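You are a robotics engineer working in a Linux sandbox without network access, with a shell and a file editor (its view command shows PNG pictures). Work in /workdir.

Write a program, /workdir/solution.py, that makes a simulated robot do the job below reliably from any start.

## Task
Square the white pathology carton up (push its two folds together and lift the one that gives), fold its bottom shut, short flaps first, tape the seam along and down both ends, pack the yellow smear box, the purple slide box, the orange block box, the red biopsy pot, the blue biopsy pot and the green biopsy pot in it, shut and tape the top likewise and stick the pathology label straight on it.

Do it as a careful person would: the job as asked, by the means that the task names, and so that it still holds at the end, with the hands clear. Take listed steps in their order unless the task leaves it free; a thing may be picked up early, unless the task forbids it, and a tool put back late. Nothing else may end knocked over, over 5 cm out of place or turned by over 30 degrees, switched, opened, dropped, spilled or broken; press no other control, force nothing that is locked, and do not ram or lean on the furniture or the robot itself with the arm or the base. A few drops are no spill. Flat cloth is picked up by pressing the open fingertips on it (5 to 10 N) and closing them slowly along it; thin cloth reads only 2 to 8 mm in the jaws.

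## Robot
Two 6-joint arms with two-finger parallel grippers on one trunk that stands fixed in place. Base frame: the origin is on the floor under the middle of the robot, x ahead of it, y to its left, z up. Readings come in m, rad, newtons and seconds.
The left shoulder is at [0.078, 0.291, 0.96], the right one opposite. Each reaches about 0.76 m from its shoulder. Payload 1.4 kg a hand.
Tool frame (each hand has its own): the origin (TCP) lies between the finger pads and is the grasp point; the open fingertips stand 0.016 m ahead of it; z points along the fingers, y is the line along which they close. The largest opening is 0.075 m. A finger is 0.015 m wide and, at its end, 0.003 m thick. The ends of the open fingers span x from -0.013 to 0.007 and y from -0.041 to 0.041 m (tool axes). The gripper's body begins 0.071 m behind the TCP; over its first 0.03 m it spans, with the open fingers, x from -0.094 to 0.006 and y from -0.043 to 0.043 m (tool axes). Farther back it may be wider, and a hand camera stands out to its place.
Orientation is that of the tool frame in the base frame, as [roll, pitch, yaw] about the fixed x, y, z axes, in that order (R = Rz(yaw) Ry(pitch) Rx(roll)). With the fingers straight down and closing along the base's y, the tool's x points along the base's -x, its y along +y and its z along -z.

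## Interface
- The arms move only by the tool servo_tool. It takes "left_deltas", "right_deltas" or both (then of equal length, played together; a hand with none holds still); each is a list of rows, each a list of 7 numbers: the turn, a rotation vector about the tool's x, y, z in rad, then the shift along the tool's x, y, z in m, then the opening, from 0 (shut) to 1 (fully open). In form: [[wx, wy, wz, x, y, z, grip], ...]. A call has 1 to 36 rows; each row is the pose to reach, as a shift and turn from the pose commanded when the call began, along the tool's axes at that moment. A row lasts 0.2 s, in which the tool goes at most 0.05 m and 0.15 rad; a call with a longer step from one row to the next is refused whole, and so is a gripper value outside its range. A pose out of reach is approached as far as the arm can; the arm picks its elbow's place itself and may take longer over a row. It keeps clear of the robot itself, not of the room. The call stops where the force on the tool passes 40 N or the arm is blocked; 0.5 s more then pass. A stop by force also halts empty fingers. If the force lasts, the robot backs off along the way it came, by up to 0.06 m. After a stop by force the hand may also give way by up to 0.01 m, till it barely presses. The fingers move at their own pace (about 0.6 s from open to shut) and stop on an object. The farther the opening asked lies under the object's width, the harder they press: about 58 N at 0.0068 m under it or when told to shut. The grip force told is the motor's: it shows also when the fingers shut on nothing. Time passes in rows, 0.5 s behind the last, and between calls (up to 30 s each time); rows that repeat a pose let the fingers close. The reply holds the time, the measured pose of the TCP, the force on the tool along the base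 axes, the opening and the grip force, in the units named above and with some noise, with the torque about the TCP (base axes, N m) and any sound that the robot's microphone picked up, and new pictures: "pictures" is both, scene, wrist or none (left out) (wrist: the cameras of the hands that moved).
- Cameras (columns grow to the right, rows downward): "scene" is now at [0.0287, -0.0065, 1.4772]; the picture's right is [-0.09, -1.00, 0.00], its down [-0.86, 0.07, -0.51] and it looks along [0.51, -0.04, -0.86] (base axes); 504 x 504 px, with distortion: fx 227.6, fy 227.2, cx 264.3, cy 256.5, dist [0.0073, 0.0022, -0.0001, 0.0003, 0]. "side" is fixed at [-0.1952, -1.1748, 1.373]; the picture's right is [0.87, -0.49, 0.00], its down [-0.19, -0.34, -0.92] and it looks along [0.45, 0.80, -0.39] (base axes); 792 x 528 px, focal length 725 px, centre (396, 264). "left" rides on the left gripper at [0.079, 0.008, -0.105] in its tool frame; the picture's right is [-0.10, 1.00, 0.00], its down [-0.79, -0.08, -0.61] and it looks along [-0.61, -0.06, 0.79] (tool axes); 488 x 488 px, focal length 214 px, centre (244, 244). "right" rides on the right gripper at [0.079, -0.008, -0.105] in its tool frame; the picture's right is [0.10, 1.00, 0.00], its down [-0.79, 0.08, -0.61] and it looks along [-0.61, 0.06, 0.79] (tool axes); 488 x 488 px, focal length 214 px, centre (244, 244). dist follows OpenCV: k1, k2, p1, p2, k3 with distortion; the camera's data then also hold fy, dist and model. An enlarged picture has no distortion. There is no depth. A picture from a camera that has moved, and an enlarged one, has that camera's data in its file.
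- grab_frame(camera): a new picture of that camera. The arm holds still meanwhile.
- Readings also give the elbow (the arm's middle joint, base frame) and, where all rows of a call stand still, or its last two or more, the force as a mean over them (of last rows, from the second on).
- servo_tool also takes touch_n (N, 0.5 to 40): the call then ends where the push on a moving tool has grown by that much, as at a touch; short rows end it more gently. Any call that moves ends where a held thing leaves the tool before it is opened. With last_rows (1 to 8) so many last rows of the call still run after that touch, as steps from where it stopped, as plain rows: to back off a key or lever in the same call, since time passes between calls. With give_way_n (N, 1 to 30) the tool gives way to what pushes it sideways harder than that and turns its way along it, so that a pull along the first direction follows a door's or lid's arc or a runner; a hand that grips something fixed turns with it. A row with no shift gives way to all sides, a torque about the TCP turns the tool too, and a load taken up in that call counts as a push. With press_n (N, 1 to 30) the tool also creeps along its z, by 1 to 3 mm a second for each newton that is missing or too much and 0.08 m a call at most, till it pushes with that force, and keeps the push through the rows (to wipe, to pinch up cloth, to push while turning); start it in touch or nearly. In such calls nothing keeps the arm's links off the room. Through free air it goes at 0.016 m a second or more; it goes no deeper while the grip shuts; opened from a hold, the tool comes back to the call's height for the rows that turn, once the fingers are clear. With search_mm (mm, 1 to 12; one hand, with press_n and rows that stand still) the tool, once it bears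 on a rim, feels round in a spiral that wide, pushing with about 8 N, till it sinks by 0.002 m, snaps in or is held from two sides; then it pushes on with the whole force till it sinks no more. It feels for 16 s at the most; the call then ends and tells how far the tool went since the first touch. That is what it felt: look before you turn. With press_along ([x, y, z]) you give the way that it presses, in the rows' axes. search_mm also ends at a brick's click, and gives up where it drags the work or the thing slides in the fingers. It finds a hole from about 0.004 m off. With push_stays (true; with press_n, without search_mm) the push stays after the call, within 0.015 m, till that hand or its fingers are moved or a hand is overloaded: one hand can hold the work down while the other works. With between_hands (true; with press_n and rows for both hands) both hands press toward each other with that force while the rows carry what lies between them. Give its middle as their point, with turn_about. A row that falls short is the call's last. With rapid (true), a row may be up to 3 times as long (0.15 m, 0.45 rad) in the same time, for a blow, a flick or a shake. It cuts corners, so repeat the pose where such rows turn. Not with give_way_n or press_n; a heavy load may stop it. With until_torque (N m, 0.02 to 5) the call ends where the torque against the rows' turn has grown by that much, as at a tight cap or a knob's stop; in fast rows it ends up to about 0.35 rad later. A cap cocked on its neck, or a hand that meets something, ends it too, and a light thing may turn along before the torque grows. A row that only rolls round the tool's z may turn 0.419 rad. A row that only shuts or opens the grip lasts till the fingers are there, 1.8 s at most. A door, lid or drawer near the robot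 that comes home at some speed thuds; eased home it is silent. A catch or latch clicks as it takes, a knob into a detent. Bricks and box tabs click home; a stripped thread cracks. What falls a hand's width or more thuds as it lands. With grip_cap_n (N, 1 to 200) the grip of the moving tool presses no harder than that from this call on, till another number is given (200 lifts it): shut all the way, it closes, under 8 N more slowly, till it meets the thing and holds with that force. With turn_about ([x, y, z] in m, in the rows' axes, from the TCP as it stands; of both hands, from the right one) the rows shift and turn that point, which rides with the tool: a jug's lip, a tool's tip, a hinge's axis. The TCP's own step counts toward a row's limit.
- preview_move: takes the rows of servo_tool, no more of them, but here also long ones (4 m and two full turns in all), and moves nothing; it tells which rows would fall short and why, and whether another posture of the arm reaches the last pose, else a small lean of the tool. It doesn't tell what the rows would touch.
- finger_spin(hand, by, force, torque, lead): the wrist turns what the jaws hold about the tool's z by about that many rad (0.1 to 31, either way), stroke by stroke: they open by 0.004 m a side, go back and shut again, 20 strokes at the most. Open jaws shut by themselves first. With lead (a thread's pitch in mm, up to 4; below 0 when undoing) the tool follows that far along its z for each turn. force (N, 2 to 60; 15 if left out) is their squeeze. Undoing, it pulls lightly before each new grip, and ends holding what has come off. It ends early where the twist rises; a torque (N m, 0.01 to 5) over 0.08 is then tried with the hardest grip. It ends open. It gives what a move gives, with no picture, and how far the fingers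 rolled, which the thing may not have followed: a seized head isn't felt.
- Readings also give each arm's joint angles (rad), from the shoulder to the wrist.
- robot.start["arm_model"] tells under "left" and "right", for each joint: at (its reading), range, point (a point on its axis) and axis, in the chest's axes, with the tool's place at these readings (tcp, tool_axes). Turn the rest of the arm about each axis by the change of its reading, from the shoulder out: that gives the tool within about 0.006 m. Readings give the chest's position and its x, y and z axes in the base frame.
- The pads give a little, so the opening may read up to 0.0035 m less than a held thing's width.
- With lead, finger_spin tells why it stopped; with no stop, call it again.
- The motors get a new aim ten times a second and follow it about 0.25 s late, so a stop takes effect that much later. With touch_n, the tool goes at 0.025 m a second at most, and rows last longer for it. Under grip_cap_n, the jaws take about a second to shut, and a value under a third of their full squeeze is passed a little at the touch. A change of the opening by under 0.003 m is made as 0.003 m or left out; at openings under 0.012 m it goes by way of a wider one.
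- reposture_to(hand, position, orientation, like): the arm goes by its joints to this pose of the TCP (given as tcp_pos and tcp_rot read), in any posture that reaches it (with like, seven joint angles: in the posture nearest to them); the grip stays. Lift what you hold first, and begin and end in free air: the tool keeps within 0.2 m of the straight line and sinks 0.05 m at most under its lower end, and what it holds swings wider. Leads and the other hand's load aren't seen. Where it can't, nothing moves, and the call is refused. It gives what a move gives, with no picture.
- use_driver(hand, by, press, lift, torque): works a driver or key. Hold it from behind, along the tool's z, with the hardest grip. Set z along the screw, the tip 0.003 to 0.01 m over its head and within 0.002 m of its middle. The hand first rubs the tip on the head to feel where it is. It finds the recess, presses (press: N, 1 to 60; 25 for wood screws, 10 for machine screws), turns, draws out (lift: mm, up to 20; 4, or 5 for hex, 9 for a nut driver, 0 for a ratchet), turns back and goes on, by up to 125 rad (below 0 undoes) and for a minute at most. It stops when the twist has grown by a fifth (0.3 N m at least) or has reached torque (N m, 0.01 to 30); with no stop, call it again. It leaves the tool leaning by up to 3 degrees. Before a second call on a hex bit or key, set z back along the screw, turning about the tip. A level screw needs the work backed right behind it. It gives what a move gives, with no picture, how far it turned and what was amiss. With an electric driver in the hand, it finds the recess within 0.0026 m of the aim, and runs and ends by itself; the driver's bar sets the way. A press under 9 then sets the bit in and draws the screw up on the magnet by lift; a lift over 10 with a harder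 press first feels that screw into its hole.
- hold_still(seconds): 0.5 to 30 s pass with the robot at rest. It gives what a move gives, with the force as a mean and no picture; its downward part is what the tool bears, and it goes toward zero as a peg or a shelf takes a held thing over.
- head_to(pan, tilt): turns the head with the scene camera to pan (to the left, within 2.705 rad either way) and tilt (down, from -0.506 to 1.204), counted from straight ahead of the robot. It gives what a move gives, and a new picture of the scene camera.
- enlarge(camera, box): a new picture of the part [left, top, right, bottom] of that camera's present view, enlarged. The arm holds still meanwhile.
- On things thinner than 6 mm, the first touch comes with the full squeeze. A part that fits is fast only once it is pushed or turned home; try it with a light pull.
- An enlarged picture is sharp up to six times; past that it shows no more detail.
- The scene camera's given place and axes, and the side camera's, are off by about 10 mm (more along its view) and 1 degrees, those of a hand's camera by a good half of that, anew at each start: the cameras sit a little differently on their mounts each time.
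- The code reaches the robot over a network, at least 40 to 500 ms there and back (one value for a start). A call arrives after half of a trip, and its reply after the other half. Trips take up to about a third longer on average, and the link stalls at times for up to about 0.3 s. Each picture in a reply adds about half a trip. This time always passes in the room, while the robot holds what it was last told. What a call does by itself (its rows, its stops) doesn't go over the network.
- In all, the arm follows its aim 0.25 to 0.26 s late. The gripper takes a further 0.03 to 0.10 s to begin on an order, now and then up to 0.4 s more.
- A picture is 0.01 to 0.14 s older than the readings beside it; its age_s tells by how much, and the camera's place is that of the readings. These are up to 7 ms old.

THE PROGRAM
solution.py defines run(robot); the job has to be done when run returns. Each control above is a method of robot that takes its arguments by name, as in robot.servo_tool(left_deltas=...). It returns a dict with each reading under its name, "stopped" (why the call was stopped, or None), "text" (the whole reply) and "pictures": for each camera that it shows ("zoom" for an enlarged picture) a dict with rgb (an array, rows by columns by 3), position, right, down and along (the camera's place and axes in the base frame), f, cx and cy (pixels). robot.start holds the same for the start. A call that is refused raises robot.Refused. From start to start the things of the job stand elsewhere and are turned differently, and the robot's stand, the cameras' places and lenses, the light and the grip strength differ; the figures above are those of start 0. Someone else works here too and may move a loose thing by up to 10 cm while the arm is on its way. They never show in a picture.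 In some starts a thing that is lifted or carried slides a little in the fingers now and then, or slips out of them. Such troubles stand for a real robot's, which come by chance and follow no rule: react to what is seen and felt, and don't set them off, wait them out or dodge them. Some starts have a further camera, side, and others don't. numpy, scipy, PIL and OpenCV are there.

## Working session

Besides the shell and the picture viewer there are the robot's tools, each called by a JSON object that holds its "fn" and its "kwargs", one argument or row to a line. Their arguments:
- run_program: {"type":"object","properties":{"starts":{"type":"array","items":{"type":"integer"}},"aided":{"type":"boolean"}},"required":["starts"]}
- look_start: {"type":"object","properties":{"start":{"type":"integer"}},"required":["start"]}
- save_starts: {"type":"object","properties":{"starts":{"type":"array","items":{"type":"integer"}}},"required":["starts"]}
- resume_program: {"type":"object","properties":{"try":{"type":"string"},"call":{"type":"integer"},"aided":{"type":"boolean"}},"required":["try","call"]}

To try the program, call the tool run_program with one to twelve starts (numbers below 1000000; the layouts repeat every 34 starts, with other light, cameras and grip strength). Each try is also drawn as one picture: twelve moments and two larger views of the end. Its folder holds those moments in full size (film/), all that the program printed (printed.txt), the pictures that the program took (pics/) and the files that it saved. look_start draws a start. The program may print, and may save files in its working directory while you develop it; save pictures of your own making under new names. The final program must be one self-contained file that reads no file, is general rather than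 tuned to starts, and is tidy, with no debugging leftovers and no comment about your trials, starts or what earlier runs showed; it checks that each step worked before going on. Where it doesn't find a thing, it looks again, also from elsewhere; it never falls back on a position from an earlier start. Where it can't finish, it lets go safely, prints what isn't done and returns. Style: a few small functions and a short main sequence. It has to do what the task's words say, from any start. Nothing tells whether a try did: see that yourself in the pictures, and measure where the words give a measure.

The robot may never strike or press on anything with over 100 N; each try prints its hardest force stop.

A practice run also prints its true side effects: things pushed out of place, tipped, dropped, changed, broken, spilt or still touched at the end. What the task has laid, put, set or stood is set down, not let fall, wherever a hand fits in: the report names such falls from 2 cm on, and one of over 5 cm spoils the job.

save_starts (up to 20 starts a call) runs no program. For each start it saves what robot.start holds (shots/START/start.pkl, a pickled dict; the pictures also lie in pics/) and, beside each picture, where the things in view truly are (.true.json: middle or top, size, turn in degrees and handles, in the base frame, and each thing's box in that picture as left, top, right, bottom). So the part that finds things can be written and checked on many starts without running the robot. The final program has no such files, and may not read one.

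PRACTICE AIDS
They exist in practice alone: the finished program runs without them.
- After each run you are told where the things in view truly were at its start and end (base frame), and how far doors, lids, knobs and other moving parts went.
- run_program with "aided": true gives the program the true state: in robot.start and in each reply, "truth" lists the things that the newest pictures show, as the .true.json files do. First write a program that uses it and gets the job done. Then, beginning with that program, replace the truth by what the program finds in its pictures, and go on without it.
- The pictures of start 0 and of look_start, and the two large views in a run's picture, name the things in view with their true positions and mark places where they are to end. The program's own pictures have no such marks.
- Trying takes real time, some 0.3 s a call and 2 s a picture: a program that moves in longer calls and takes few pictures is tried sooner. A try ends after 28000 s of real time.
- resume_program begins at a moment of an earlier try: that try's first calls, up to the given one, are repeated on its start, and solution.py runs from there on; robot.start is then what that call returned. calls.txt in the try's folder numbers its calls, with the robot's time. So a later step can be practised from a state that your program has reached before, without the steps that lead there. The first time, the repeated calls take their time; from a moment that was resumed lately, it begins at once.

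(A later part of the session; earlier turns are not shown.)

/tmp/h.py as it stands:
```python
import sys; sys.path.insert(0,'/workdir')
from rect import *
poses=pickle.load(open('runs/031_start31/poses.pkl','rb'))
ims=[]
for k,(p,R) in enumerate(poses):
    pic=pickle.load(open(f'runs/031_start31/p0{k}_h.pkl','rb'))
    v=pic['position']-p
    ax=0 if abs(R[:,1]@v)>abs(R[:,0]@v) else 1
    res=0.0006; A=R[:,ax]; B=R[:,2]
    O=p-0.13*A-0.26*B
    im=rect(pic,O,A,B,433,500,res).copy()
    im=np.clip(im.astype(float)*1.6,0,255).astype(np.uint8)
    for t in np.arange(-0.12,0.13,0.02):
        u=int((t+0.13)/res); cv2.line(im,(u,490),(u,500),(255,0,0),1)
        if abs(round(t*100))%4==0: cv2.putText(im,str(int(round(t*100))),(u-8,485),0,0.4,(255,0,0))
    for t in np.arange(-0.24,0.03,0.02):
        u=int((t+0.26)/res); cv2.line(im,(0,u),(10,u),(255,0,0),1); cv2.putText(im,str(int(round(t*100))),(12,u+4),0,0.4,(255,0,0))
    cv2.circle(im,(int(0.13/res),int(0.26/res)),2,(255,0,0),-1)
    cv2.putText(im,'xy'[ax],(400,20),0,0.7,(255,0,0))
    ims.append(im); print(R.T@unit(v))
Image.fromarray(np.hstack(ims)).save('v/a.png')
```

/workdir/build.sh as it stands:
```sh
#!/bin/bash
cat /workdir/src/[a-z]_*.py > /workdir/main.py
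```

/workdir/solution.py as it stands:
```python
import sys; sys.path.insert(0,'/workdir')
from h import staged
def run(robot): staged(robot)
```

```bash
cd /workdir; sed -n 260,560p src/b_scene.py
```

```text
                shots.append((self.hand_view(h), arm.q))
        self.bot.park()
        bare, values = copy.copy(shots[0][0]), np.zeros(12)
        bare.blind = beads()

        def fingers(shift):
            bare.place(np.r_[shift, values[9:]])
            return finger_wire()

        def carton(values):
            for view, q in shots:
                p, R = arm.told.pose(q + values[:6])
                view.place(np.r_[shift, values[9:]], (p + values[6:9], R))
            return flat_wire(np.r_[flat.values, 0])

        for _ in range(2):
            shift = fit(fingers, np.zeros(3), [0.005] * 3, [bare], (16, 10, 6, 4, 3))[0]
            values, seen, found = fit(carton, np.zeros(12), [0.012] * 3 + [0.04] * 3 + [0.01, 0.01, 0.004] + [0.008] * 3,
                                      [view for view, _ in shots], (24, 24, 16, 10, 6, 4, 3))
        dev('hand', h, shots, shift, values, found.sum() / seen.sum())
        if self.find_flat().off(flat) > 0.006 or found.sum() < 0.45 * seen.sum():
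            raise Trouble(f'the {h} arm cannot be calibrated')
        arm.correct(values[:6], values[6:9])
        self.mounts[h] = np.r_[shift, values[9:]]
        white = np.median([view.sample(view.rgb, view.project(flat.spread(patch(0.06, 0.1)))) for view, _ in shots], (0, 1))
        self.gains[h] = self.gains[h] * white.mean() / white

    def patches(self, mask, size):
        """The middles of the patches on the table that fill a square of this size best."""
        fill = cv2.blur((mask & self.table).astype(np.float32), (round(size / self.CELL) | 1,) * 2)
        fill = cv2.GaussianBlur(fill, (0, 0), 1.5)
        for _ in range(3):
            middle = self.GRID.reshape(-1, 3)[fill.argmax()]
            if fill.max() > 0.15:
                yield middle[:2]
            fill[np.linalg.norm(self.GRID - middle, axis=-1) < size + 0.03] = 0

    def close_up(self, view, wire, pose):
        """A thing's pose as an arm has it, from a picture of its own camera; None if it is not there."""
        def raised(values):
            return [part + values[3] * Z for part in wire(values[:3])]

        fits = [fit(raised, view.search(raised, np.r_[pose.values, up], 0.016, 3), [0.008, 0.008, 3, 0.008], [view], (9, 6, 4, 3)) for up in (-0.008, 0, 0.008)]
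        values, seen, found = max(fits, key=lambda result: 2 * result[2].sum() - result[1].sum())
        dev('fit', 'close', view, raised, values, seen, found)
        if found.sum() > 0.72 * (seen.sum() + 4) and abs(values[3]) < 0.022:
            return Pose(values, values[2], pose.top[2] + values[3])

    def locate(self, name, wire, size, last, hints, proves, spread=()):
        """Fit a wire model where the thing was last, then there again with the hands aside, then at the hints from wide pictures."""
        def guesses():
            if last is not None:
                yield last
                self.bot.park()
                yield last
            for pan in (0, -0.5, 0.5):
                view = self.look([0.45, 0, TABLE], 1.6, pan)
                for hint in hints(view):
                    yield view.search(wire, *hint)

        for guess in guesses():
            view = self.look(wire(guess)[0].mean((0, 1)), size)
            values, seen, found = fit(wire, view.search(wire, guess, 0.028, 9), [0.01, 0.01, 4, *spread], [view], (7, 4, 3))
            dev("fit", name, view, wire, values, seen, found)
            values = proves(view, values, found.sum() / (seen.sum() + 4))
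            if values is not None:
                return values
        raise Unseen(f'the {name} is not seen')

    def find_flat(self):
        def hints(view):
            plan = self.plan(view, TABLE)
            return [(np.r_[p, 0, 0], 0.06, 90) for p in self.patches(pale(plan) & (plan.max(-1) > 140) & self.near, 0.25)]

        def proves(view, values, share):
            if self.box is None:
                ways = [values, values + [0, 0, 180, 0]]
                values = min(ways, key=lambda way: view.sample(view.tone, view.project(flat_wire(way)[0][::3].reshape(2, 4, 3).mean(1))).sum())
            elif share < 0.9 and self.pried:
                fits = [fit(flat_wire, view.search(flat_wire, np.r_[self.box.values, gape], 0.1, 24), [0.01, 0.01, 4, 0.2 + min(gape, 4)], [view], (7, 4, 3))
                        for gape in (0, 5, 10, 16, 24, 33, 44, 56, 70)]
                values, seen, found = max(fits, key=lambda result: 2 * result[2].sum() - result[1].sum())
                dev("fit", "gape", view, flat_wire, values, seen, found)
                share = found.sum() / (seen.sum() + 4)
            return values if share > 0.65 else None

        values = self.locate('flat carton', flat_wire, 0.55, self.box and np.r_[self.box.values, self.gape], hints, proves, [0.2 + min(self.gape, 4)])
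        self.gape = values[3] * (values[3] > 2)
        return self.expect_box(Pose(values, wrap(values[2]), TABLE))

    def find_box(self, *doubtful, least=0.6):
        """The squared carton, with its skew and the angles of its flaps; the doubtful flaps are looked for at every angle."""
        height = self.box.top[2]
        guess = np.r_[self.box.values, self.skew, self.flaps]

        def wire(values):
            return carton_wire(values, height)

        def hints(view):
            middles = [view.on_level(view.project(np.r_[p, TABLE]), (height + TABLE) / 2 + 0.02)
                       for p in self.patches(pale(self.plan(view, TABLE)) & (self.free > 0), 0.2)]
            return [(np.r_[p[:2], guess[2:]], 0.08, 87) for p in middles[:2]] + [(guess, 0.11, 45)]

        def proves(view, values, share):
            for k in 4 + np.array(doubtful if share > 0.6 else range(-1, 4), int):
                tried = np.arange(-36, 37, 2) if k == 3 else np.arange(-18, 20 if height == LYING else 110, 3)
                part = slice(None) if k == 3 else slice(8 * k - 32, 8 * k - 29)
                scores = [view.support(*wire(np.r_[values[:k], a, values[k + 1:]]), part) for a in tried]
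                values[k] = tried[np.argmax((np.array(scores) + 3) * (1 + (k > 3) * np.exp(-((tried - guess[k]) / 12) ** 2)))]
            values, seen, found = fit(wire, values, [0.005, 0.005, 2, 2, 3, 3, 3, 3], [view], (4, 3))
            dev("fit", "carton2", view, wire, values, seen, found)
            return values if found.sum() > least * (seen.sum() + 10) and self.lookup(self.free, values) > 0.02 else None

        if self.taped and height != LYING:
            with contextlib.suppress(Unseen):
                values = self.locate('taped carton', lambda values: taped_wire(values, height), 0.46, guess, hints,
                                     lambda view, values, share: values if share > 0.68 else None, [1] * 5)
                return self.expect_box(Pose(values, values[2], height), 0, SHUT)
        values = self.locate('carton', wire, 0.46, guess, hints, proves, (3, 6, 6, 6, 6))
        return self.expect_box(Pose(values, values[2], height), values[3], values[4:])

    def shows_box(self, box, flaps):
        """Whether the carton is found this way up, with its flaps about so."""
        self.expect_box(box, 0, flaps)
        with contextlib.suppress(Unseen):
            self.find_box(least=0.67)
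            return np.abs(self.flaps - flaps).max() < 35
        return False

    def shows_tape(self):
        """Whether tape lies along the seam and down the end that faces the camera."""
        box = self.find_box()
        view, across = self.look(box.top, 0.4), [-0.012, 0, 0.012]
        parts = grid(across, np.linspace(-0.1, 0.1, 21), [0.003]), grid(across, [0.112], np.linspace(-0.025, -0.006, 8))
        shares = [self.coloured(view, box.spread(points), TAPE_HUE) for points in parts]
        dev('tape', view, shares)
        self.taped = shares[0] > 0.3
        return shares[0] > 0.75 and shares[1] > 0.5

    def box_close_up(self):
        return self.close_up(self.hand_view('left'), lambda values: carton_wire(np.r_[values, self.skew, self.flaps], self.box.top[2]), self.box)

    def expect_box(self, box, skew=0, flaps=(0, 0, 0, 0)):
        self.box, self.skew, self.flaps = box, skew, np.array(flaps, float)
        standing = 0.08, 0.113, -0.18, 0.004 + 0.076 * cosd(min(flaps))
        self.bot.things['carton'] = box.block(*{TABLE: (0.127, 0.186, 0, 0.012 + 0.15 * sind(self.gape)), LYING: (0.127, 0.113, -0.16, 0.003)}.get(box.top[2], standing))
        return box

    def expect_flap(self, flap, angle):
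        self.flaps[flap] = angle
        self.expect_box(self.box, self.skew, self.flaps)

    def find_gun(self):
        def hints(view):
            hubs = self.patches(hued(self.plan(view, TABLE + 0.057), 0), 0.06)
            return [(np.r_[hub - (yawed(a) @ [0.128, 0.026, 0])[:2], a], 0.05, 24) for hub in list(hubs)[:1]
                    for a in [max(range(-180, 180, 6), key=lambda a: self.coloured(view, Pose(hub, a, TABLE + 0.04).spread(patch(0.06, 0.008) - [0.12, 0.026, 0]), 0))]]

        def proves(view, values, share):
            return values if share > 0.6 and self.coloured(view, Pose(values, values[2], TABLE + 0.042).spread(patch(0.05, 0.006)), 0) > 0.4 else None

        values = self.locate('tape gun', gun_wire, 0.42, self.gun and self.gun.values, hints, proves)
        return self.expect_gun(Pose(values, values[2], TABLE + 0.029))

    def sight_gun(self, place, axes):
        """Where the middle of the held gun's handle is in the tool's axes, and how the gun's axes lie in them."""
        arm = self.bot.arm['right']

        def hold(values):
            lie = axes.T @ turn(values[3:])
            return axes.T @ values[:3] - place * lie[:, 0], lie

        def wire(values):
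            middle, lie = hold(values)
            return [arm.pos + (middle + part @ lie.T) @ arm.rot.T for part in held_gun_wire()]

        with arm.bare():
            view = self.look(wire(np.zeros(6))[0].mean((0, 1)), 0.4)
        fits = [fit(wire, (along, 0, depth, 0, droop, 0), [0.005, 0.004, 0.006, 0.02, 0.06, 0.025], [view], (12, 8, 6, 4, 3))
                for along, depth, droop in grid([-0.012, 0, 0.012], [-0.02, -0.007, 0.007, 0.02], [-0.05, 0.08, 0.2])]
        values, seen, found = max(fits, key=lambda result: result[2].sum())
        dev('fit', 'held', view, wire, values, seen, found)
        if found.sum() < 0.5 * (seen.sum() + 4):
            raise Trouble('the tape gun is not in the hand')
        return hold(values)

    def expect_gun(self, gun):
        self.gun = gun
        self.bot.things.update(gun_blocks(gun))
        return gun

    def find_label(self):
        def hints(view):
            return [(np.r_[p, 0], 0.08, 180) for p in self.patches(self.plan(view, TABLE + 0.06).max(-1) < 80, 0.15)]

        values = self.locate('label', label_wire, 0.42, self.label and self.label.values, hints, lambda view, values, share: values if share > 0.65 else None)
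        return self.expect_label(Pose(values, values[2], TABLE + 0.075))

    def sight_label(self, tip, along, slope):
        """By how much the label in the hand is shifted and turned from hanging straight from the tip at this slope."""
        axes = frame(cosd(slope) * along - sind(slope) * Z, np.cross(Z, along))
        side = np.array([(0.038, up, ahead) for ahead, up in ((-0.015, -0.0015), (0.023, 0.002), (0.061, 0.002), (0.099, 0))])
        rim = outline(np.vstack([side, side[::-1] * [-1, 1, 1]]))

        def wire(values):
            return tip + values[:3] + rim @ (turn(values[3:]) @ axes).T, NO_PANELS

        view = self.look(tip + 0.04 * axes[:, 2], 0.3)
        fits = [fit(wire, np.r_[shift, 0, 0, 0], [0.006] * 3 + [0.05] * 3, [view], (14, 9, 6, 4, 3)) for shift in grid(*[[-0.007, 0, 0.007]] * 2, [0])]
        values, seen, found = max(fits, key=lambda result: result[2].sum())
        dev('fit', 'held', view, wire, values, seen, found)
        if found.sum() > 0.7 * (seen.sum() + 4):
            return values[:3], values[3:]
        if self.shows_label():
            raise Trouble('the label has not come off its feeder')
        return np.zeros((2, 3))

    def shows_label(self):
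        """Whether the label lies on its feeder."""
        view, points = self.look(self.label.top, 0.3), self.label.spread(patch(0.04, 0.03))
        white = view.sample(view.rgb, view.project(points))[view.shows(points)].min(-1) > 110
        dev('say', 'white', white.sum(), len(white))
        return white.sum() > 0.4 * (len(white) + 4)

    def find_stuck_label(self):
        box = self.find_box()
        guess = box.moved(-0.034, 0, 0.0025, 90)

        def wire(values):
            return placed(values, guess.top[2], outline(rectangle((0, 0, 0), (0.057, 0, 0), (0, 0.038, 0))))

        values = self.locate('stuck label', wire, 0.25, guess.values, lambda view: [], lambda view, values, share: values if share > 0.6 else None)
        return Pose(values, values[2], guess.top[2])

    def expect_label(self, label):
        self.label, self.bot.things['feeder'] = label, label.moved(0.015, 0).block(0.07, 0.06, -0.075, 0)
        return label

    def find_item(self, name):
        hue, size = ITEMS[name]
        top, last = TABLE + 0.004 + size[2], self.items.get(name)

        def hints(view):
            mask = hued(self.plan(view, top), hue, 11 + hue / 20, 0.35 if hue in (0, 138) else 0.2) & self.near
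            mask &= distance(self.GRID + top * Z, self.gun.moved(0.09, 0.016).block(0.155, 0.063, -1, 1)) > 0.02
            return [(np.r_[p, 0], 0.024, 90 * (size[0] > size[1])) for p in self.patches(mask, size[1] + 0.01)]

        def proves(view, values, share):
            return values if share > 0.52 and self.coloured(view, Pose(values, values[2], top).spread(0.45 * patch(*size[:2])), hue) > 0.25 else None

        values = self.locate(name, lambda values: item_wire(values, size), 0.36, last and last.values, hints, proves)
        return self.expect_item(name, Pose(values, values[2] * (size[0] > size[1]), top))

    def item_close_up(self, name):
        """A thing's pose from the left hand's camera, which also tells where its neighbours stand now."""
        view, found = self.hand_view('left'), {}
        for other, (_, size) in ITEMS.items():
            top = self.items[other].top
            if other == name or other in self.bot.things and np.linalg.norm(top - self.items[name].top) < 0.13 and view.shows(top[None])[0]:
                found[other] = self.close_up(view, lambda values: item_wire(values, size), self.items[other])
                self.bot.things[other] = item_block(found[other] or self.items[other], size)
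        return found[name]

    def expect_item(self, name, item):
        self.items[name], self.bot.things[name] = item, item_block(item, ITEMS[name][1])
        return item

    def coloured(self, view, points, hue):
        """How many of the points that show have this hue."""
        seen = view.shows(points)
        return hued(view.sample(view.rgb, view.project(points)), hue, 11 + hue / 20, 0.35 if hue in (0, 138) else 0.12)[seen].sum() / (seen.sum() + 4)

    def survey(self):
        """Find the table, the things of the job, and what else stands on it."""
        view = self.look([0.45, 0, TABLE], 1.8, 0)
        plan = self.plan(view, TABLE)
        green = cv2.morphologyEx((hued(plan, 155, 28, 0.1) & ~hued(plan, 155, 28, 0.4)).astype(np.uint8), cv2.MORPH_OPEN, np.ones((3, 3)))
        parts = cv2.connectedComponents(green)[1]
        green = (parts == 1 + np.bincount(parts.ravel())[1:].argmax()).astype(np.uint8)
        self.table = cv2.fillConvexPoly(np.zeros_like(green), cv2.convexHull(cv2.findNonZero(green)), 1) > 0
        self.near = self.GRID[..., 0] < 0.72
        self.find_flat()
        self.home = self.find_gun()
        self.find_label()
        for name in ITEMS:
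            self.find_item(name)
        for name in ('carton', *GUN):
            centre, axes, half = self.bot.things[name]
            corners = centre + (np.array(list(np.ndindex(2, 2, 2))) * 2 - 1) * (half + (0.006 if name == 'carton' else 0.016)) @ axes.T
            cv2.fillConvexPoly(green, cv2.convexHull(self.cells(view.on_level(view.project(corners), TABLE))[:, ::-1].copy()), 1)
        self.free = self.depth(cv2.morphologyEx(green, cv2.MORPH_CLOSE, np.ones((3, 3))) | ~self.table)
        self.inside = self.depth(self.table)
```

```bash
cd /workdir; cat go.sh; cat h.py | head -220; ls runs/111_start99 | head -20; ls runs | tail -15
```

```text
#!/bin/bash
# go.sh "runs/N stage"|"" until "talk,stages" [start|all]: build, configure the dev stub, dry run; ONLY=a,b picks the steps
cd /workdir; ./build.sh; export OMP_NUM_THREADS=1 OPENBLAS_NUM_THREADS=1
printf "import sys; sys.path.insert(0,'/workdir')\nfrom h import staged\ndef run(robot): staged(robot)\n" > solution.py
python - "$1" "$2" "$3" "$ONLY" <<'Q'
import sys,json; json.dump({'from':sys.argv[1],'until':sys.argv[2],'talk':sys.argv[3].split(','),'only':[s for s in sys.argv[4].split(',') if s]},open('/workdir/conf.json','w'))
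Q
[ "$4" = none ] || python h.py $4 2>&1 | tail -${TAIL:-36} | cut -c1-${CUT:-220}
"""dev harness"""
import os, sys, pickle, json, time, traceback
from PIL import Image
import main as m
from main import *
np.set_printoptions(precision=3, suppress=True, linewidth=200)
def ii(v): return '[' + ' '.join(str(int(round(x))) for x in np.ravel(v)) + ']'
def short(n): return n.replace('white pathology carton', 'C')
def conf(): return json.load(open('/workdir/conf.json'))
G = {}
import builtins
def print(*a, loud=False, **k):
    if 'bot' in G and not G['bot'].fake or G.get('live'):
        with open('log.txt', 'a') as f: builtins.print(*a, file=f, **k)
        if not loud: return
    builtins.print(*a, **k)
def talks(stage): t = conf()['talk']; return stage in t or 'all' in t
def line(up=2):
    f = sys._getframe(up)
    while f.f_code.co_name in ('call', 'go', 'both', 'track', 'move', 'travel', 'approach', 'park', 'play', '<listcomp>', 'settle'): f = f.f_back
    return f'{f.f_code.co_name[:8]}:{f.f_lineno}'
class DevBot(Bot):
    def __init__(self, robot):
        self.n = 0; self.T = {'pathology label': {}, 'C left wall': {}}; self.fresh = []; self.stage = ''; self.worst = {}; self.pn = 0
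        Bot.__init__(self, robot); self.upd(robot.start); self.side = robot.start['pictures'].get('side')
    @property
    def fake(self): return isinstance(self.robot, Fake)
    def upd(self, r):
        if r.get('pictures') and r.get('truth') is not None:
            self.fresh = [short(t['name']) for t in r['truth']]
            for t in r['truth']: self.T[short(t['name'])] = t
    def call(self, name, **kw):
        if not hasattr(self, 'real'): self.real = {h: a.reading for h, a in self.arm.items()}; self.J = []
        before = {h: a.q for h, a in self.arm.items()}; reply = Bot.call(self, name, **kw); self.n += 1; self.upd(reply)
        if name == 'servo_tool' and not self.fake:
            for h, a in self.arm.items():
                rows = []
                if h + '_deltas' in kw:
                    p, R = self.real[h]; q = a.q
                    for d in kw[h + '_deltas'][::-1]: q = a.told.near(p + R @ d[3:6], R @ turn(d[:3]), q, 6)[0]; rows.insert(0, q)
                    d = kw[h + '_deltas'][-1]; self.real[h] = p + R @ d[3:6], R @ turn(d[:3])
                if reply['stopped']: self.real[h] = a.reading
                if rows: self.J.append(dict(n=self.n, h=h, stage=self.stage, line=line(), rows=np.array(rows), q=a.q, q0=before[h], wanted=a.wanted, bend=a.bend, way=a.way, push=a.push, weight=a.weight, centre=a.centre, w=np.r_[reply[h + '_force'], reply[h + '_ft_torque']], t=reply['time'], stop=reply['stopped']))
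        odd = [l for l in reply.get('text', '').split('\n') if l and not l.startswith(('time', 'left_', 'right_', 'chest', 'head', 'left joints', 'right joints', 'heard', 'stops so far'))]
        if odd and name not in ('enlarge', 'grab_frame', 'head_to'): print('   NOTE', self.n, self.stage, str(odd)[:200], loud=True)
        if name == 'servo_tool' and not self.fake:
            with open('trace.txt', 'a') as f:
                builtins.print(self.n, self.stage, line(), *[h[0] + ii(a.at * 1000) + 'e' + ii((a.at - a.goal) * 1000) + 'F' + ii(a.push) + f'w{a.width * 1000:.0f} q' + ii(a.q * 100) + ii((a.q - a.wanted) * 100) for h, a in self.arm.items() if h + '_deltas' in kw], self.sounds(), file=f)
        if self.heard('thud') or self.heard('crack'): print('   SOUND', self.n, self.stage, self.sounds(), loud=True)
        return reply
    def move(self, paths, **kw):
        ok = Bot.move(self, paths, **kw)
        if self.fake:
            for h in paths:
                but = [k for k in self.things if k in ('carton', 'table', *G.get('skip', ()))] + (list(GUN) if line().startswith(('take_gun', 'lay_gun')) else list(ITEMS) if line().startswith(('take_ite', 'grip_ite', 'swivel_i')) else ['feeder'] if line().startswith('take_lab') else [])
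                g = float(self.clearance(h, self.arm[h].wanted, but=but)); s = self.arm[h].chain.slack(self.arm[h].wanted)
                if os.environ.get('GAPS'): print(line(), h[0], round(g, 3), round(s, 2), end=' | ')
                for key, val in ((h[0] + 'gap', g), (h[0] + 'slack', s)):
                    if val < self.worst.get(key, (9,))[0]: self.worst[key] = (round(float(val), 3), line())
        return ok
    def route(self, h, goal, grip, but):
        if os.environ.get('NOROUTE'): return goal[None]
        a = self.arm[h]; w = Bot.route(self, h, goal, grip, but); extra = np.linalg.norm(np.diff(np.vstack([a.wanted, w]), axis=0), axis=1).sum() - np.linalg.norm(goal - a.wanted)
        if extra > max(0.8, self.worst.get('detour', (0,))[0]): self.worst['detour'] = (round(float(extra), 1), line())
        return w
    def sounds(self): return ' '.join(l[7:] for l in self.last['text'].split('\n') if l.startswith('heard'))
    def angles(self):
        T = self.T; return ' '.join(f"{''.join(w[0] for w in k.split()[1:])}={T[k]['now']:.0f}" for k in sorted(self.fresh) if 'now' in T[k] and k.startswith('C '))
    def save(self, name, rgb, **data):
        Image.fromarray(rgb).save(f'p{self.pn:03d}_{name}.png')
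        if data: pickle.dump(dict(data, truth={k: self.T[k] for k in self.fresh}, q={h: (a.q, a.width) for h, a in self.arm.items()}, stage=self.stage), open(f'p{self.pn:03d}_{name}.pkl', 'wb'))
        self.pn += 1
def peek(name, P, size=0.5, cam='side'):
    bot, scene = G['bot'], G['scene']; P = np.array(P, float)
    if cam in HANDS: pic = bot.call('grab_frame', camera=cam)['pictures'][cam]
    elif cam == 'side' and bot.side:
        v = View(bot.side, np.zeros(6)); u, w = v.project(P); H, W = v.rgb.shape[:2]; h = min(size / 2 / v.pixel_size(P), W / 2 - 1); hv = h * H / W
        u = np.clip(u, h, W - h); w = np.clip(w, hv, H - hv); pic = bot.call('enlarge', camera=cam, box=[int(u - h), int(w - hv), int(u + h), int(w + hv)])['pictures']['zoom']
    else: pic = scene.look(P, size).picture
    bot.save(name, pic['rgb'], pic=pic, mount=scene.mounts, gains=scene.gains, box=scene.box)
def draw(view, out, col=(255, 0, 255)):
    img = np.ascontiguousarray(view.rgb.clip(0, 255).astype(np.uint8)); i, s, n = view.marks(*out)
    for u, v in view.project(between(out[0], i, s)): cv2.circle(img, (int(u + .5), int(v + .5)), 1, col, -1)
    return img
def dev(tag, *x):
    bot, scene = G['bot'], G['scene']; talk = talks(bot.stage)
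    if tag == 'miss':
        if x[1] / 0.03 * 57.3 > max(3, bot.worst.get('dev', (0,))[0]): bot.worst['dev'] = (round(x[1] / 0.03 * 57.3), x[0][0] + line(3))
        return
    if tag == 'more':
        if os.environ.get('MORE') or not bot.fake and talk: print('   grasp', x[0][:3], round(x[1][0], 3), 'tilt', round(np.degrees(np.arcsin(x[1][2][2, 1]))), 'pitch', round(np.degrees(np.arccos(-x[1][2][2, 2]))), end='')
        if abs(x[1][2][2, 1]) > 0.15: bot.worst['more tilt' + x[0][:3]] = (round(x[1][0], 3), '')
        more = round(np.degrees(np.arccos(-x[1][2][2, 2])) * np.sign(-x[1][2][2, 0]) - BERTHS[x[0]][2])
        if abs(more) > 10: bot.worst['more ' + x[0][:3]] = (more, '')
        return
    if tag == 'rest' and (talk or bot.fake): bot.worst['rest'] = (ii(x[0] * [100, 100, 1]), round(float(x[1]), 3))
    if tag == 'say' and str(x[0]) == 'bend' and (x[1] > 48 or x[2] != 10 or x[3] > 0.001) and bot.fake: bot.worst['bend'] = (x[1], str(x[2:]))
    if tag == 'say' and str(x[0]) == 'steep' and x[1] < 55 and bot.fake: bot.worst['bend'] = (x[1], 'steep')
    if tag == 'way' and bot.fake:
        if x[0] < 7 or x[2][2] != 48 or x[2][0] != x[2][1]: bot.worst[f'more way{len(bot.worst)}'] = (x[0], x[1][0] + ii(x[2]))
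        return
    if tag == 'retry':
        tb = [t for t in traceback.extract_tb(x[0].__traceback__) if t.name not in ('staged', '<lambda>', 'go', 'both', 'move', 'travel', 'reach', 'route', '<listcomp>', 'persist', 'play')]
        if bot.fake: raise x[0]
        print('   RETRY', bot.n, bot.stage, ' '.join(f'{t.name[:8]}:{t.lineno}' for t in tb), str(x[0])[:60], loud=True); return
    if tag == 'stand':
        if bot.fake and (x[1][3] or x[2] < 0.004 or x[1][1] != 55): bot.worst['more stand'] = (x[0][0] + ii(x[1]), round(x[2], 3))
        if not bot.fake: print('   stand', *x)
        return
    if bot.fake: return
    if tag == 'tape': bot.save('tape', x[0].rgb.clip(0, 255).astype(np.uint8), pic=x[0].picture, mount=scene.mounts, gains=scene.gains, box=scene.box); print('  ', bot.pn - 1, 'tape', np.round(x[1], 2)); return
    if tag == 'inside':
        img = np.ascontiguousarray(x[0].rgb.clip(0, 255).astype(np.uint8))
        for u, v in x[0].project(x[1][x[0].shows(x[1])])[::7]: cv2.circle(img, (int(u), int(v)), 0, (255, 0, 255), -1)
        bot.save('inside', img, pic=x[0].picture); print('  ', bot.pn - 1, 'inside', x[2], end=''); tag = 'items'
    if tag == 'way': print('   way', *x); return
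    if tag == 'gape':
        print(f"   a{x[0]:.0f} F{x[1]:.0f} slip{x[2] * 1000:.0f} z{x[3][2] * 1000:.0f}", end=''); return
    if tag == 'fit':
        name, view, wire, values, seen, found = x; share = found.sum() / (seen.sum() + 1e-9)
        if name != 'carton': bot.save('fit_' + name.split()[0], draw(view, wire(values)), pic=view.picture, blind=view.blind, mount=scene.mounts, gains=scene.gains, values=values, box=scene.box, flaps=getattr(scene, 'flaps', None))
        if name != 'carton' and (talk and name not in ('carton2', 'taped carton') or share < 0.7): print('   fit', bot.pn - 1, name[:8], f'{share:.2f}/{seen.sum():.0f}', ii(values * (np.r_[1000, 1000, np.ones(len(values) - 2)] if name not in ('held', 'close') else 1000 if name == 'held' else [1000, 1000, 1, 1000])), bot.angles() if name == 'carton2' else '')
        return
    if tag == 'hand':
        h, shots, shift, values, share = x; print(f'[{h[0]} {share:.2f}', ii(shift * 1000), ii(np.degrees(values[:6]) * 10), ii(values[6:9] * 1000), end='] ')
        if talk: bot.save('hand', np.vstack([np.hstack([draw(v, flat_wire(np.r_[scene.box.values, 0]))[:330] for v, q in shots[k:k + 4]]) for k in (0, 4, 8)]))
        return
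    if not talk or tag == 'rest': return
    if tag == 'roll': print(ii(x[0] @ scene.box.axes * 1000) + bot.sounds()[:4], end=''); return
    if tag == 'say': print('  ', *[v if isinstance(v, str) else np.round(v, 3) for v in x]); return
    snd = bot.sounds(); offs = [h[0] + ii((a.at - a.goal) * 1000) for h, a in bot.arm.items() if a.push.any() or a.weight or a.error() > 0.004]
    if tag == 'items':
        print('  ', *[k.split()[0] + ii((np.array(bot.T[k]['centre']) - scene.box.top) @ scene.box.axes * 1000 + [0, 0, 96]) + f"t{bot.T[k].get('tilt', 0):.0f}" for k in ITEMS if k in bot.fresh and k not in bot.things]); return
    if tag == 'roller':
        a = bot.arm['right']; peek(tag, a.at + 0.08 * Z, 0.42, 'scene'); g = bot.T.get('red tape gun')
        if 'red tape gun' in bot.fresh:
            H, C = np.array(g['handles'][0]), np.array(g['centre']); mid, lie = G['hold']; R = a.rot @ lie; H0 = a.pos + a.rot @ mid; dH, dC = H - H0, C - H0 - R @ [0.0937, 0.016, 0]
            print('   true-model H, C, roller', *[ii(d @ scene.box.axes * 1000) for d in (dH, dC, dH + (dC - dH) * 2.5)])
        return
    if tag == 'peek': peek(*x); print('  ', bot.pn - 1, x[0], *offs[:1], end=''); return
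    else: peek(tag, scene.box.top, 0.55)
    t = bot.T.get('C', {}); print('  ', bot.pn - 1, tag, *[np.round(v, 3) for v in x], snd, bot.angles(), *((t['centre'], t['yaw'], t['tilt']) if 'C' in bot.fresh else ()), *offs)
m.dev = dev
class DevScene(Scene):
    def sight_gun(self, *a): G['hold'] = Scene.sight_gun(self, *a); return G['hold']
    def view(self, picture, *a):
        v = Scene.view(self, picture, *a); v.picture = picture; return v
class FakeScene(Scene):
    def calibrate(self): pass
    def calibrate_hand(self, h):
        for p, R in self.lookouts(h, self.box): self.bot.travel(h, p, R, 1)
        self.bot.park()
    def survey(self):
        D = pickle.load(open(f'/workdir/fake/{self.layout}.pkl', 'rb')); self.free, self.inside = D['free'], D['inside'] - float(os.environ.get('EDGE', 0))
        self.expect_box(D['box']); self.home = self.expect_gun(D['gun']); self.expect_label(D['label'])
        for k, p in D['items'].items(): self.expect_item(k, p)
    def find_flat(self): return self.box
    def find_box(self, *a, **k): return self.box
    def close_up(self, view, wire, pose): return pose
    def find_gun(self, hand=None): return self.gun
    def sight_gun(self, place, axes): lie = axes.T @ turn([0, 0.06, 0]); return -place * lie[:, 0], lie
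    def find_label(self): return self.label
    def sight_label(self, *a): return np.zeros(3), np.zeros(3)
    def find_stuck_label(self): return self.box.moved(-0.034, 0, 0.0025, 90)
    def find_item(self, name, hand=None): return self.items[name]
    def shows_tape(self): return True
    def hand_view(self, h):
        class V:
            rgb = None
            def shows(s, p): return np.ones(len(p), bool)
            def project(s, p): return p
            def sample(s, *a): return cv2.cvtColor(np.float32([[[c[0], 1, 1] for c in ITEMS.values()] * 9]), cv2.COLOR_HSV2RGB)[0] * 255
        return V()
class Fake:
    class Refused(Exception): pass
    def __init__(self, start): self.start = start; self.bot = None
    def __getattr__(self, name):
        def f(**kw):
            r = dict(self.bot.last, stopped=None, truth=None, text='', pictures={})
            if name == 'servo_tool':
                for h in HANDS:
                    st = np.diff(np.vstack([np.zeros(7), kw.get(h + '_deltas', [[0] * 7])]), axis=0)
                    if np.linalg.norm(st[:, 3:6], axis=1).max() > 0.15 or np.linalg.norm(st[:, :3], axis=1).max() > 0.45: print('STEP too long', h, self.bot.stage)
            for h, a in self.bot.arm.items():
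                p, R = a.told.pose(a.wanted); r[h + '_tcp_pos'] = p; r[h + '_tcp_rot'] = Rotation.from_matrix(R).as_euler('xyz'); r[h + '_joint angles'] = np.insert(a.wanted, 2, 0); r[h + '_gripper_width'] = 0.075 * a.grip
            return r
        return f
def staged(robot, layout=None, quiet=False):
    C = conf(); steps = list(m.STEPS); names = [n for n, f in steps]; fake = isinstance(robot, Fake); log = []
    if C.get('only'): steps = [(n, getattr(m, n, None) or dict(steps)[n]) for n in C['only']]
    if C['from'] and not quiet:
        run, stage = C['from'].split(); bot, scene = pickle.load(open(f'/workdir/{run}/ck_{stage}.pkl', 'rb')); bot.robot = robot; bot.pn = 0
        if not C.get('only'): steps = steps[names.index(stage) + 1:]
        if fake: scene.__class__ = FakeScene
    else:
        bot = DevBot(robot); scene = (FakeScene if fake else DevScene)(bot); scene.layout = layout
    if fake: robot.bot = bot
    else: G['live'] = True
    G.update(bot=bot, scene=scene)
    if fake: m.Arm.holds = lambda *a: True; bot.dry = True
    for name, f in steps:
        bot.stage = name; bot.worst = {}; t = time.time()
        try: f(bot, scene)
        except MISHAPS as e:
            tb = [x for x in traceback.extract_tb(e.__traceback__) if x.name not in ('staged', '<lambda>', 'go', 'both', 'move', 'travel', 'reach', 'route', '<listcomp>')]
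            msg = f"FAIL {name} {' '.join(f'{x.name[:8]}:{x.lineno}' for x in tb)} {e}"
            if quiet: return log + [msg]
            print(msg, 'call', bot.n, loud=True)
            if not fake: pickle.dump(bot.J, open('joints.pkl', 'wb'))
            break
        if not fake: pickle.dump(bot.J, open('joints.pkl', 'wb')); bot.robot = None; pickle.dump((bot, scene), open(f'ck_{name}.pkl', 'wb')); bot.robot = robot
        if quiet: log += [f'{name} {k}={v[0]}@{v[1]}' for k, v in bot.worst.items() if k in ('bend', 'dev') or k.startswith('more') or k == 'detour' and v[0] > 2.5 or k == 'rest' and v[1] < 0.015 or k[1:] == 'gap' and v[0] < float(os.environ.get('G', -0.003)) or k[1:] == 'slack' and v[0] < float(os.environ.get('S', 0.01))]
        elif fake: print('==', name, *[f'{k}={v[0]}@{v[1]}' for k, v in bot.worst.items()], f'{time.time() - t:.1f}s')
        else: print(f'\n== {name} {bot.n}')
        if name == C['until']: break
    return log
def dry(n, quiet=True):
    import h
    return h.staged(h.Fake(pickle.load(open(f'/workdir/shots/{n}/start.pkl', 'rb'))), n, quiet)
if __name__ == '__main__':
calls.txt
ck_blue.pkl
ck_calL.pkl
ck_calR.pkl
ck_green.pkl
ck_gunback.pkl
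ck_gunturn.pkl
ck_longs.pkl
ck_longs2.pkl
ck_orange.pkl
ck_purple.pkl
ck_red.pkl
ck_rub.pkl
ck_shift.pkl
ck_shorts.pkl
ck_shorts2.pkl
ck_square.pkl
ck_stand.pkl
ck_stand2.pkl
ck_stick.pkl
110_start62
110_start66
110_start67
111_start101
111_start69
111_start71
111_start74
111_start77
111_start87
111_start88
111_start89
111_start91
111_start93
111_start96
111_start99
```

```bash
cd /workdir; grep -n -i -E "RETRY|clasp|stage|STEP" runs/111_start99/log.txt | sed -n 1,90p
```

```text
24:   a6 F8 slip77 z21   RETRY 179 square square_u:1323 lift_fol:1311 the carton does not open
58:   RETRY 420 longs fold_lon:1560 the long flaps do not stay down
78:   clasp 0.223
80:   clasp 0.161
81:   RETRY 585 tipover overturn:1352 carry:1632 carry_cl:1613 the carton is not between the hands
93:   RETRY 626 tipover tip_over:1639 overturn:1360 the carton has not turned over
94:   clasp 0.223
96:   clasp 0.161
97:   RETRY 653 tipover overturn:1352 carry:1632 carry_cl:1613 the carton is not between the hands
109:   RETRY 694 tipover tip_over:1639 overturn:1360 the carton has not turned over
110:   clasp 0.224
112:   clasp 0.22
113:   clasp 0.176
114:   RETRY 722 tipover overturn:1352 carry:1633 carry_cl:1613 the carton is not between the hands
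128:   RETRY 768 tipover tip_over:1639 overturn:1360 the carton has not turned over
129:   clasp 0.224
131:   clasp 0.169
132:   RETRY 796 tipover overturn:1352 carry:1632 carry_cl:1613 the carton is not between the hands
144:   RETRY 836 tipover tip_over:1639 overturn:1360 the carton has not turned over
145:   clasp 0.225
147:   clasp 0.22
148:   clasp 0.176
149:   RETRY 864 tipover overturn:1352 carry:1633 carry_cl:1613 the carton is not between the hands
217:   RETRY 1230 longs2 fold_lon:1560 the long flaps do not stay down
237:   clasp 0.223
239:   clasp 0.222
```

```bash
cd /workdir; sed -n 70,165p runs/111_start99/log.txt | cut -c1-220; grep -E "^(58[0-9]|57[5-9]|65[0-4]|71[89]|72[0-3]|86[0-5]) " runs/111_start99/trace.txt | cut -c1-260; for d in runs/111_start* runs/110_start* runs/109_start*; do echo $d $(grep -E "^ +clasp" $d/log.txt | awk '{print $2}'); done
```

```text
   steep 58
[-3 1 -2][-10 1 -5][-3 -4 1]rip[0 -2 -12][0 -2 -7]rip[-1 -2 0][-1 -2 0][-1 -2 -2]   79 rolled  bbf=90 bw=90 fbf=90 lbf=90 lw=90 rbf=90 [0.462, -0.105, 0.866] -33.0 90 l[-4 1 -5] r[0 -1 -2]
   80 cut 48  bbf=90 bw=90 fbf=90 lbf=90 lw=90 rbf=90 [0.462, -0.105, 0.866] -33.0 90 l[-4 1 -5] r[3 4 7]
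   81 cut 40 snap bbf=90 bw=90 fbf=90 lbf=90 lw=90 rbf=90 [0.462, -0.105, 0.866] -33.0 90 l[-4 1 -5] r[4 5 9]
   82 taped  bbf=90 bw=90 fbf=90 lbf=90 lw=90 rbf=90 [0.462, -0.105, 0.866] -33.0 90 l[-4 1 -5] r[13 -3 14]
   84 tape [0.94 0.86]

== tape 569
   clasp 0.223
   87 squeezed  bbf=90 fbf=90 ftf=0 lbf=90 ltf=-0 lw=90 rbf=90 [0.457, -0.101, 0.867] -33.0 90 l[1 -3 0] r[-1 -1 -1]
   clasp 0.161
   RETRY 585 tipover overturn:1352 carry:1632 carry_cl:1613 the carton is not between the hands
   fit 88 carton2 0.22/405 [514 -25 0 22 6 3 0 -18] 
   fit 89 carton2 0.21/399 [515 -25 0 22 7 3 0 18] 
   fit 90 carton2 0.48/364 [524 -17 54 -4 -1 0 18 -15] 
   fit 91 carton2 0.27/358 [655 -91 63 -6 -3 0 12 0] 
   fit 92 carton2 0.45/368 [528 -20 54 -6 1 -2 17 -12] 
   fit 93 carton2 0.42/368 [528 -20 54 -6 2 0 17 -10] 
   fit 94 carton2 0.24/386 [661 -210 -10 -4 -6 -18 17 18] 
   fit 95 carton2 0.47/377 [530 -21 54 -8 1 3 17 -11] 
   fit 96 carton2 0.47/371 [530 -21 54 -8 4 -2 17 -8] 
   fit 97 carton2 0.34/332 [571 -87 80 1 6 18 3 3] 
   fit 98 carton2 0.43/376 [528 -20 54 -7 2 4 17 -12] 
   RETRY 626 tipover tip_over:1639 overturn:1360 the carton has not turned over
   clasp 0.223
   102 squeezed  bbf=90 fbf=90 ftf=0 lbf=90 ltf=-0 lw=90 rbf=90 [0.445, -0.097, 0.867] -36.0 90 l[1 -1 0] r[-2 1 -2]
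   clasp 0.161
   RETRY 653 tipover overturn:1352 carry:1632 carry_cl:1613 the carton is not between the hands
   fit 103 carton2 0.26/387 [512 -13 14 2 3 0 -1 16] 
   fit 104 carton2 0.24/372 [512 -13 14 3 3 1 0 6] 
   fit 105 carton2 0.52/356 [514 -26 45 -4 -6 1 20 17] 
   fit 106 carton2 0.37/357 [580 -7 -45 2 7 15 0 1] 
   fit 107 carton2 0.51/360 [514 -26 45 -4 -6 3 20 16] 
   fit 108 carton2 0.53/358 [514 -26 45 -4 -6 3 20 17] 
   fit 109 carton2 0.53/360 [513 -26 45 -4 -6 3 20 17] 
   fit 110 carton2 0.43/366 [518 -30 45 -5 4 3 19 19] 
   fit 111 carton2 0.46/347 [520 -30 45 21 -2 1 15 -18] 
   fit 112 carton2 0.36/322 [541 -142 69 -2 18 0 0 0] 
   fit 113 carton2 0.51/360 [514 -26 45 -4 -6 3 20 17] 
   RETRY 694 tipover tip_over:1639 overturn:1360 the carton has not turned over
   clasp 0.224
   117 squeezed  bbf=90 fbf=90 ftf=1 lbf=90 ltf=-0 lw=90 rbf=90 [0.423, -0.098, 0.866] -45.0 90 l[-2 -3 0] r[0 1 1]
   clasp 0.22
   clasp 0.176
   RETRY 722 tipover overturn:1352 carry:1633 carry_cl:1613 the carton is not between the hands
   fit 118 carton2 0.24/411 [510 -29 20 0 0 -4 -6 -17] 
   fit 119 carton2 0.25/413 [508 -30 20 5 0 -3 3 -18] 
   fit 120 carton2 0.54/353 [418 -74 27 -4 -16 6 15 0] 
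   fit 121 carton2 0.46/320 [700 -52 81 3 1 3 -12 -8] 
   fit 122 carton2 0.54/349 [418 -75 27 -4 -17 9 15 0] 
   fit 123 carton2 0.55/348 [418 -75 27 -4 -17 9 15 -3] 
   fit 124 carton2 0.41/335 [698 -53 80 -18 1 -8 0 -18] 
   fit 125 carton2 0.55/345 [418 -74 27 -4 -16 9 18 0] 
   fit 126 carton2 0.55/352 [418 -74 27 -4 -17 9 12 -3] 
   fit 127 carton2 0.43/301 [697 -53 80 12 1 -2 0 -12] 
   fit 128 carton2 0.55/348 [418 -74 27 -4 -16 9 15 -4] 
   fit 129 taped ca 0.23/358 [460 -37 37 0 90 120 90 120] 
   fit 130 taped ca 0.24/358 [460 -37 36 0 90 120 90 120] 
   RETRY 768 tipover tip_over:1639 overturn:1360 the carton has not turned over
   clasp 0.224
   134 squeezed  bbf=90 fbf=90 ftf=1 lbf=90 ltf=-0 lw=90 rbf=90 [0.358, -0.091, 0.867] -63.0 90 l[-2 -1 0] r[-1 2 -1]
   clasp 0.169
   RETRY 796 tipover overturn:1352 carry:1632 carry_cl:1613 the carton is not between the hands
   fit 135 carton2 0.22/402 [516 -30 14 -1 6 3 9 0] 
   fit 136 carton2 0.23/387 [517 -30 14 0 -3 2 9 -2] 
   fit 137 carton2 0.53/356 [412 -80 29 -4 -20 3 18 8] 
   fit 138 carton2 0.44/326 [697 -52 79 -8 -1 0 0 -18] 
   fit 139 carton2 0.50/353 [412 -80 29 -4 12 3 15 8] 
   fit 140 carton2 0.54/350 [412 -80 29 -4 -20 6 15 7] 
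   fit 141 carton2 0.45/323 [696 -53 80 -6 -5 -2 3 -18] 
   fit 142 carton2 0.55/356 [412 -80 29 -4 -20 3 18 8] 
   fit 143 carton2 0.54/352 [462 -53 29 10 -7 0 16 -5] 
   fit 144 carton2 0.48/302 [696 -50 80 12 -6 -1 3 -18] 
   fit 145 carton2 0.44/363 [411 -73 25 4 -17 -15 -3 10] 
   RETRY 836 tipover tip_over:1639 overturn:1360 the carton has not turned over
   clasp 0.225
   149 squeezed  bbf=90 fbf=90 ftf=1 lbf=90 ltf=-0 lw=90 rbf=90 [0.353, -0.096, 0.866] -62.0 90 l[0 0 0] r[1 2 0]
   clasp 0.22
   clasp 0.176
   RETRY 864 tipover overturn:1352 carry:1633 carry_cl:1613 the carton is not between the hands
   fit 150 carton2 0.19/407 [485 -22 12 0 -4 0 -6 4] 
   fit 151 carton2 0.16/393 [491 -19 13 34 -12 -6 6 -1] 

== tipover 882
   fit 153 carton2 0.70/343 [428 -42 38 1 -4 -1 7 7] 
   stand right [-1, 55, 0, 0] 0.008
   155 carried  btf=0 fbf=90 ftf=-1 ltf=-0 lw=90 rtf=0 rw=90 [0.489, 0.021, 0.869] -69.0 120 l[-1 3 7] r[1 0 -8]

== stand2 905
   grasp yel 0.015 tilt 0 pitch 11   fit 157 close 1.00/102 [340 216 23 -4] 
   fit 158 close 1.00/129 [309 296 17 -1] 
   fit 159 close 1.00/32 [430 251 -3 -3] 
   grasp yel 0.015 tilt 0 pitch 11   grasp yel 0.015 tilt 0 pitch 11   down [-2.094 -0.373 -0.161] 62.0
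   160 gripped   fit 162 close 0.95/432 [426 -5 28 -1] 
   163 low l[0 1 -1]   165 inside 103   yellow[39 -1 11]t0

577 tipover clasp:1600 l[350 -31 916]e[1 0 1]F[0 0 0]w75 q[108 59 131 109 236 184][0 0 0 0 1 0] 
578 tipover clasp:1600 r[570 -172 913]e[0 0 -2]F[0 0 0]w75 q[1 77 112 112 57 -121][0 1 -1 1 0 -1] 
579 tipover clasp:1600 l[347 -31 912]e[-2 1 -3]F[0 0 0]w75 q[108 58 133 108 235 184][0 0 1 0 -1 0] r[569 -172 914]e[-1 0 -1]F[0 0 0]w75 q[1 76 113 111 57 -119][0 0 1 -1 0 1] 
580 tipover clasp:1600 l[348 -30 915]e[-1 1 0]F[0 0 0]w75 q[108 58 133 108 236 184][0 -1 1 -1 0 0] r[570 -172 918]e[0 1 3]F[0 0 0]w75 q[1 75 113 111 57 -120][0 -1 0 0 0 0] 
581 tipover clasp:1600 r[570 -171 918]e[1 1 3]F[0 0 0]w75 q[1 76 112 111 57 -121][0 0 0 0 0 -1] 
582 tipover clasp:1602 l[360 -22 902]e[-1 1 0]F[0 0 0]w75 q[105 58 138 100 235 179][0 0 0 1 0 0] r[572 -158 902]e[-1 -1 0]F[0 0 0]w75 q[4 76 118 101 58 -114][0 0 0 0 0 0] 
583 tipover carry_cl:1610 l[373 -32 902]e[1 -3 0]F[4 -3 0]w75 q[104 62 131 100 235 179][0 0 -1 0 0 1] r[561 -151 901]e[-1 -1 -1]F[-4 3 0]w75 q[6 71 127 94 58 -111][0 0 1 0 0 0] 
585 tipover carry_cl:1610 l[392 -8 968]e[17 -30 18]F[3 -4 0]w75 q[88 20 171 53 204 131][1 0 -2 -12 -1 3] r[498 -127 951]e[-24 21 2]F[-3 4 0]w75 q[18 45 140 94 75 -62][3 0 1 5 -8 2] 
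586 tipover withdraw:1221 l[392 -9 967]e[0 0 -1]F[0 0 0]w75 q[88 20 171 53 203 130][0 0 0 -1 0 -1] 
587 tipover withdraw:1224 l[382 -5 988]e[4 1 3]F[0 0 0]w75 q[90 15 170 59 205 132][-1 0 0 -2 0 -2] 
588 tipover withdraw:1224 l[367 -3 1007]e[3 0 3]F[0 0 0]w75 q[93 11 166 68 207 135][0 0 -1 0 0 -1] 
589 tipover withdraw:1224 l[352 0 1023]e[3 1 2]F[0 0 0]w75 q[96 7 163 76 209 137][-1 0 0 -1 0 -1] 
650 tipover clasp:1603 l[352 -16 901]e[-1 -1 -1]F[0 0 0]w75 q[106 51 150 91 234 173][0 0 0 0 -1 0] r[557 -159 902]e[0 1 0]F[0 0 0]w75 q[5 64 139 83 59 -104][0 0 1 -1 0 0] 
651 tipover carry_cl:1610 l[364 -23 902]e[1 -1 0]F[4 -3 0]w75 q[104 54 144 91 234 172][0 0 1 -1 0 0] r[545 -152 900]e[-2 1 -2]F[-4 3 0]w75 q[6 61 145 79 59 -102][0 1 0 1 0 0] 
653 tipover carry_cl:1610 l[388 -4 969]e[18 -29 20]F[3 -4 0]w75 q[88 15 177 49 201 126][0 -1 -1 -14 -2 1] r[490 -126 952]e[-22 23 3]F[-3 4 0]w75 q[18 40 149 87 77 -56][3 0 0 5 -8 2] 
654 tipover withdraw:1221 l[387 -5 969]e[-1 -2 0]F[0 0 0]w75 q[88 15 176 49 201 126][0 0 0 0 0 0] 
718 tipover clasp:1603 l[346 -1 902]e[0 -1 0]F[0 0 0]w75 q[105 35 174 67 230 150][0 0 0 -1 1 -1] r[523 -177 900]e[-1 0 -2]F[0 0 0]w75 q[3 40 180 45 64 -79][0 0 0 0 0 0] 
719 tipover carry_cl:1610 l[353 -12 902]e[-2 -3 0]F[4 -4 0]w75 q[105 39 168 68 229 150][1 0 0 0 0 1] r[515 -167 903]e[0 1 1]F[-4 4 0]w75 q[5 36 185 40 65 -75][0 0 0 -1 0 0] 
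721 tipover carry_cl:1610 l[366 30 949]e[1 -3 -1]F[3 -4 0]w75 q[85 10 185 54 196 113][0 0 0 -1 0 0] r[487 -154 951]e[-1 4 2]F[-3 4 0]w75 q[17 23 172 64 89 -44][1 -1 1 -2 0 1] 
722 tipover carry_cl:1610 l[401 77 975]e[4 -24 10]F[1 -5 0]w75 q[42 14 170 70 114 55][2 0 -1 -6 -7 2] r[422 -97 974]e[-6 25 9]F[-1 5 0]w75 q[36 29 147 96 105 18][3 -1 0 -3 -8 2] 
723 tipover withdraw:1221 l[399 76 976]e[-1 -1 0]F[0 0 0]w75 q[42 14 170 70 114 55][0 0 0 0 0 0] 
860 tipover clasp:1603 l[308 19 902]e[1 0 0]F[0 0 0]w75 q[109 10 208 41 219 122][0 0 0 0 0 -1] 
861 tipover carry_cl:1610 l[312 8 902]e[0 0 0]F[2 -4 0]w75 q[109 14 204 41 220 122][0 0 1 -1 0 0] r[422 -187 902]e[1 2 0]F[-2 4 0]w75 q[8 -12 247 -4 85 -37][1 1 0 -1 0 0] 
863 tipover carry_cl:1610 l[339 38 947]e[-1 -2 -2]F[2 -5 0]w75 q[86 -2 200 48 184 97][0 1 0 -1 -1 0] r[427 -164 952]e[2 5 3]F[-2 5 0]w75 q[21 -9 210 43 101 -20][0 0 0 -2 -2 0] 
864 tipover carry_cl:1610 l[401 78 975]e[4 -24 10]F[1 -5 0]w75 q[42 14 171 69 114 54][2 0 0 -7 -7 2] r[422 -97 972]e[-6 25 7]F[-1 5 0]w75 q[35 31 146 97 104 18][3 1 -1 -2 -9 2] 
865 tipover withdraw:1221 l[400 77 975]e[0 -1 0]F[0 0 0]w75 q[42 14 171 69 114 54][0 0 0 0 0 0] 
runs/111_start101
runs/111_start69 0.225 0.227 0.228 0.225 0.227
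runs/111_start71 0.224 0.225 0.226 0.223 0.224
runs/111_start74 0.219 0.221 0.221 0.22 0.222
runs/111_start77 0.228 0.23 0.228 0.226 0.228
runs/111_start87 0.224 0.227 0.23
runs/111_start88 0.222 0.225 0.227 0.22 0.226
runs/111_start89 0.224 0.224 0.223
runs/111_start91 0.225 0.227 0.226 0.225 0.225
runs/111_start93 0.22 0.222 0.223 0.22 0.223
runs/111_start96 0.223 0.223 0.223 0.223 0.223
runs/111_start99 0.223 0.161 0.223 0.161 0.224 0.22 0.176 0.224 0.169 0.225 0.22 0.176 0.223 0.222
runs/110_start39 0.225 0.226 0.224 0.224 0.225
runs/110_start40
runs/110_start43
runs/110_start49 0.22 0.222 0.222 0.221 0.222
runs/110_start54 0.221 0.224 0.227 0.221 0.225
runs/110_start55
runs/110_start57
runs/110_start59 0.221 0.224 0.225 0.22 0.226
runs/110_start60 0.221 0.223 0.225 0.221 0.223
runs/110_start62 0.22 0.222 0.221
runs/110_start66 0.221 0.224 0.225 0.222 0.225
runs/110_start67 0.219 0.222 0.223
runs/109_start0 0.222 0.223 0.223 0.223 0.223
runs/109_start12 0.223 0.224 0.225 0.224 0.226
runs/109_start19 0.222 0.226 0.228 0.222 0.226
runs/109_start2 0.225 0.226 0.226 0.224 0.223
runs/109_start23
runs/109_start26 0.222 0.224 0.225 0.222 0.224
runs/109_start28 0.225 0.224 0.222 0.225 0.223
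runs/109_start33 0.221 0.221 0.222
runs/109_start5 0.221 0.223 0.223
runs/109_start9 0.22 0.222 0.225
```

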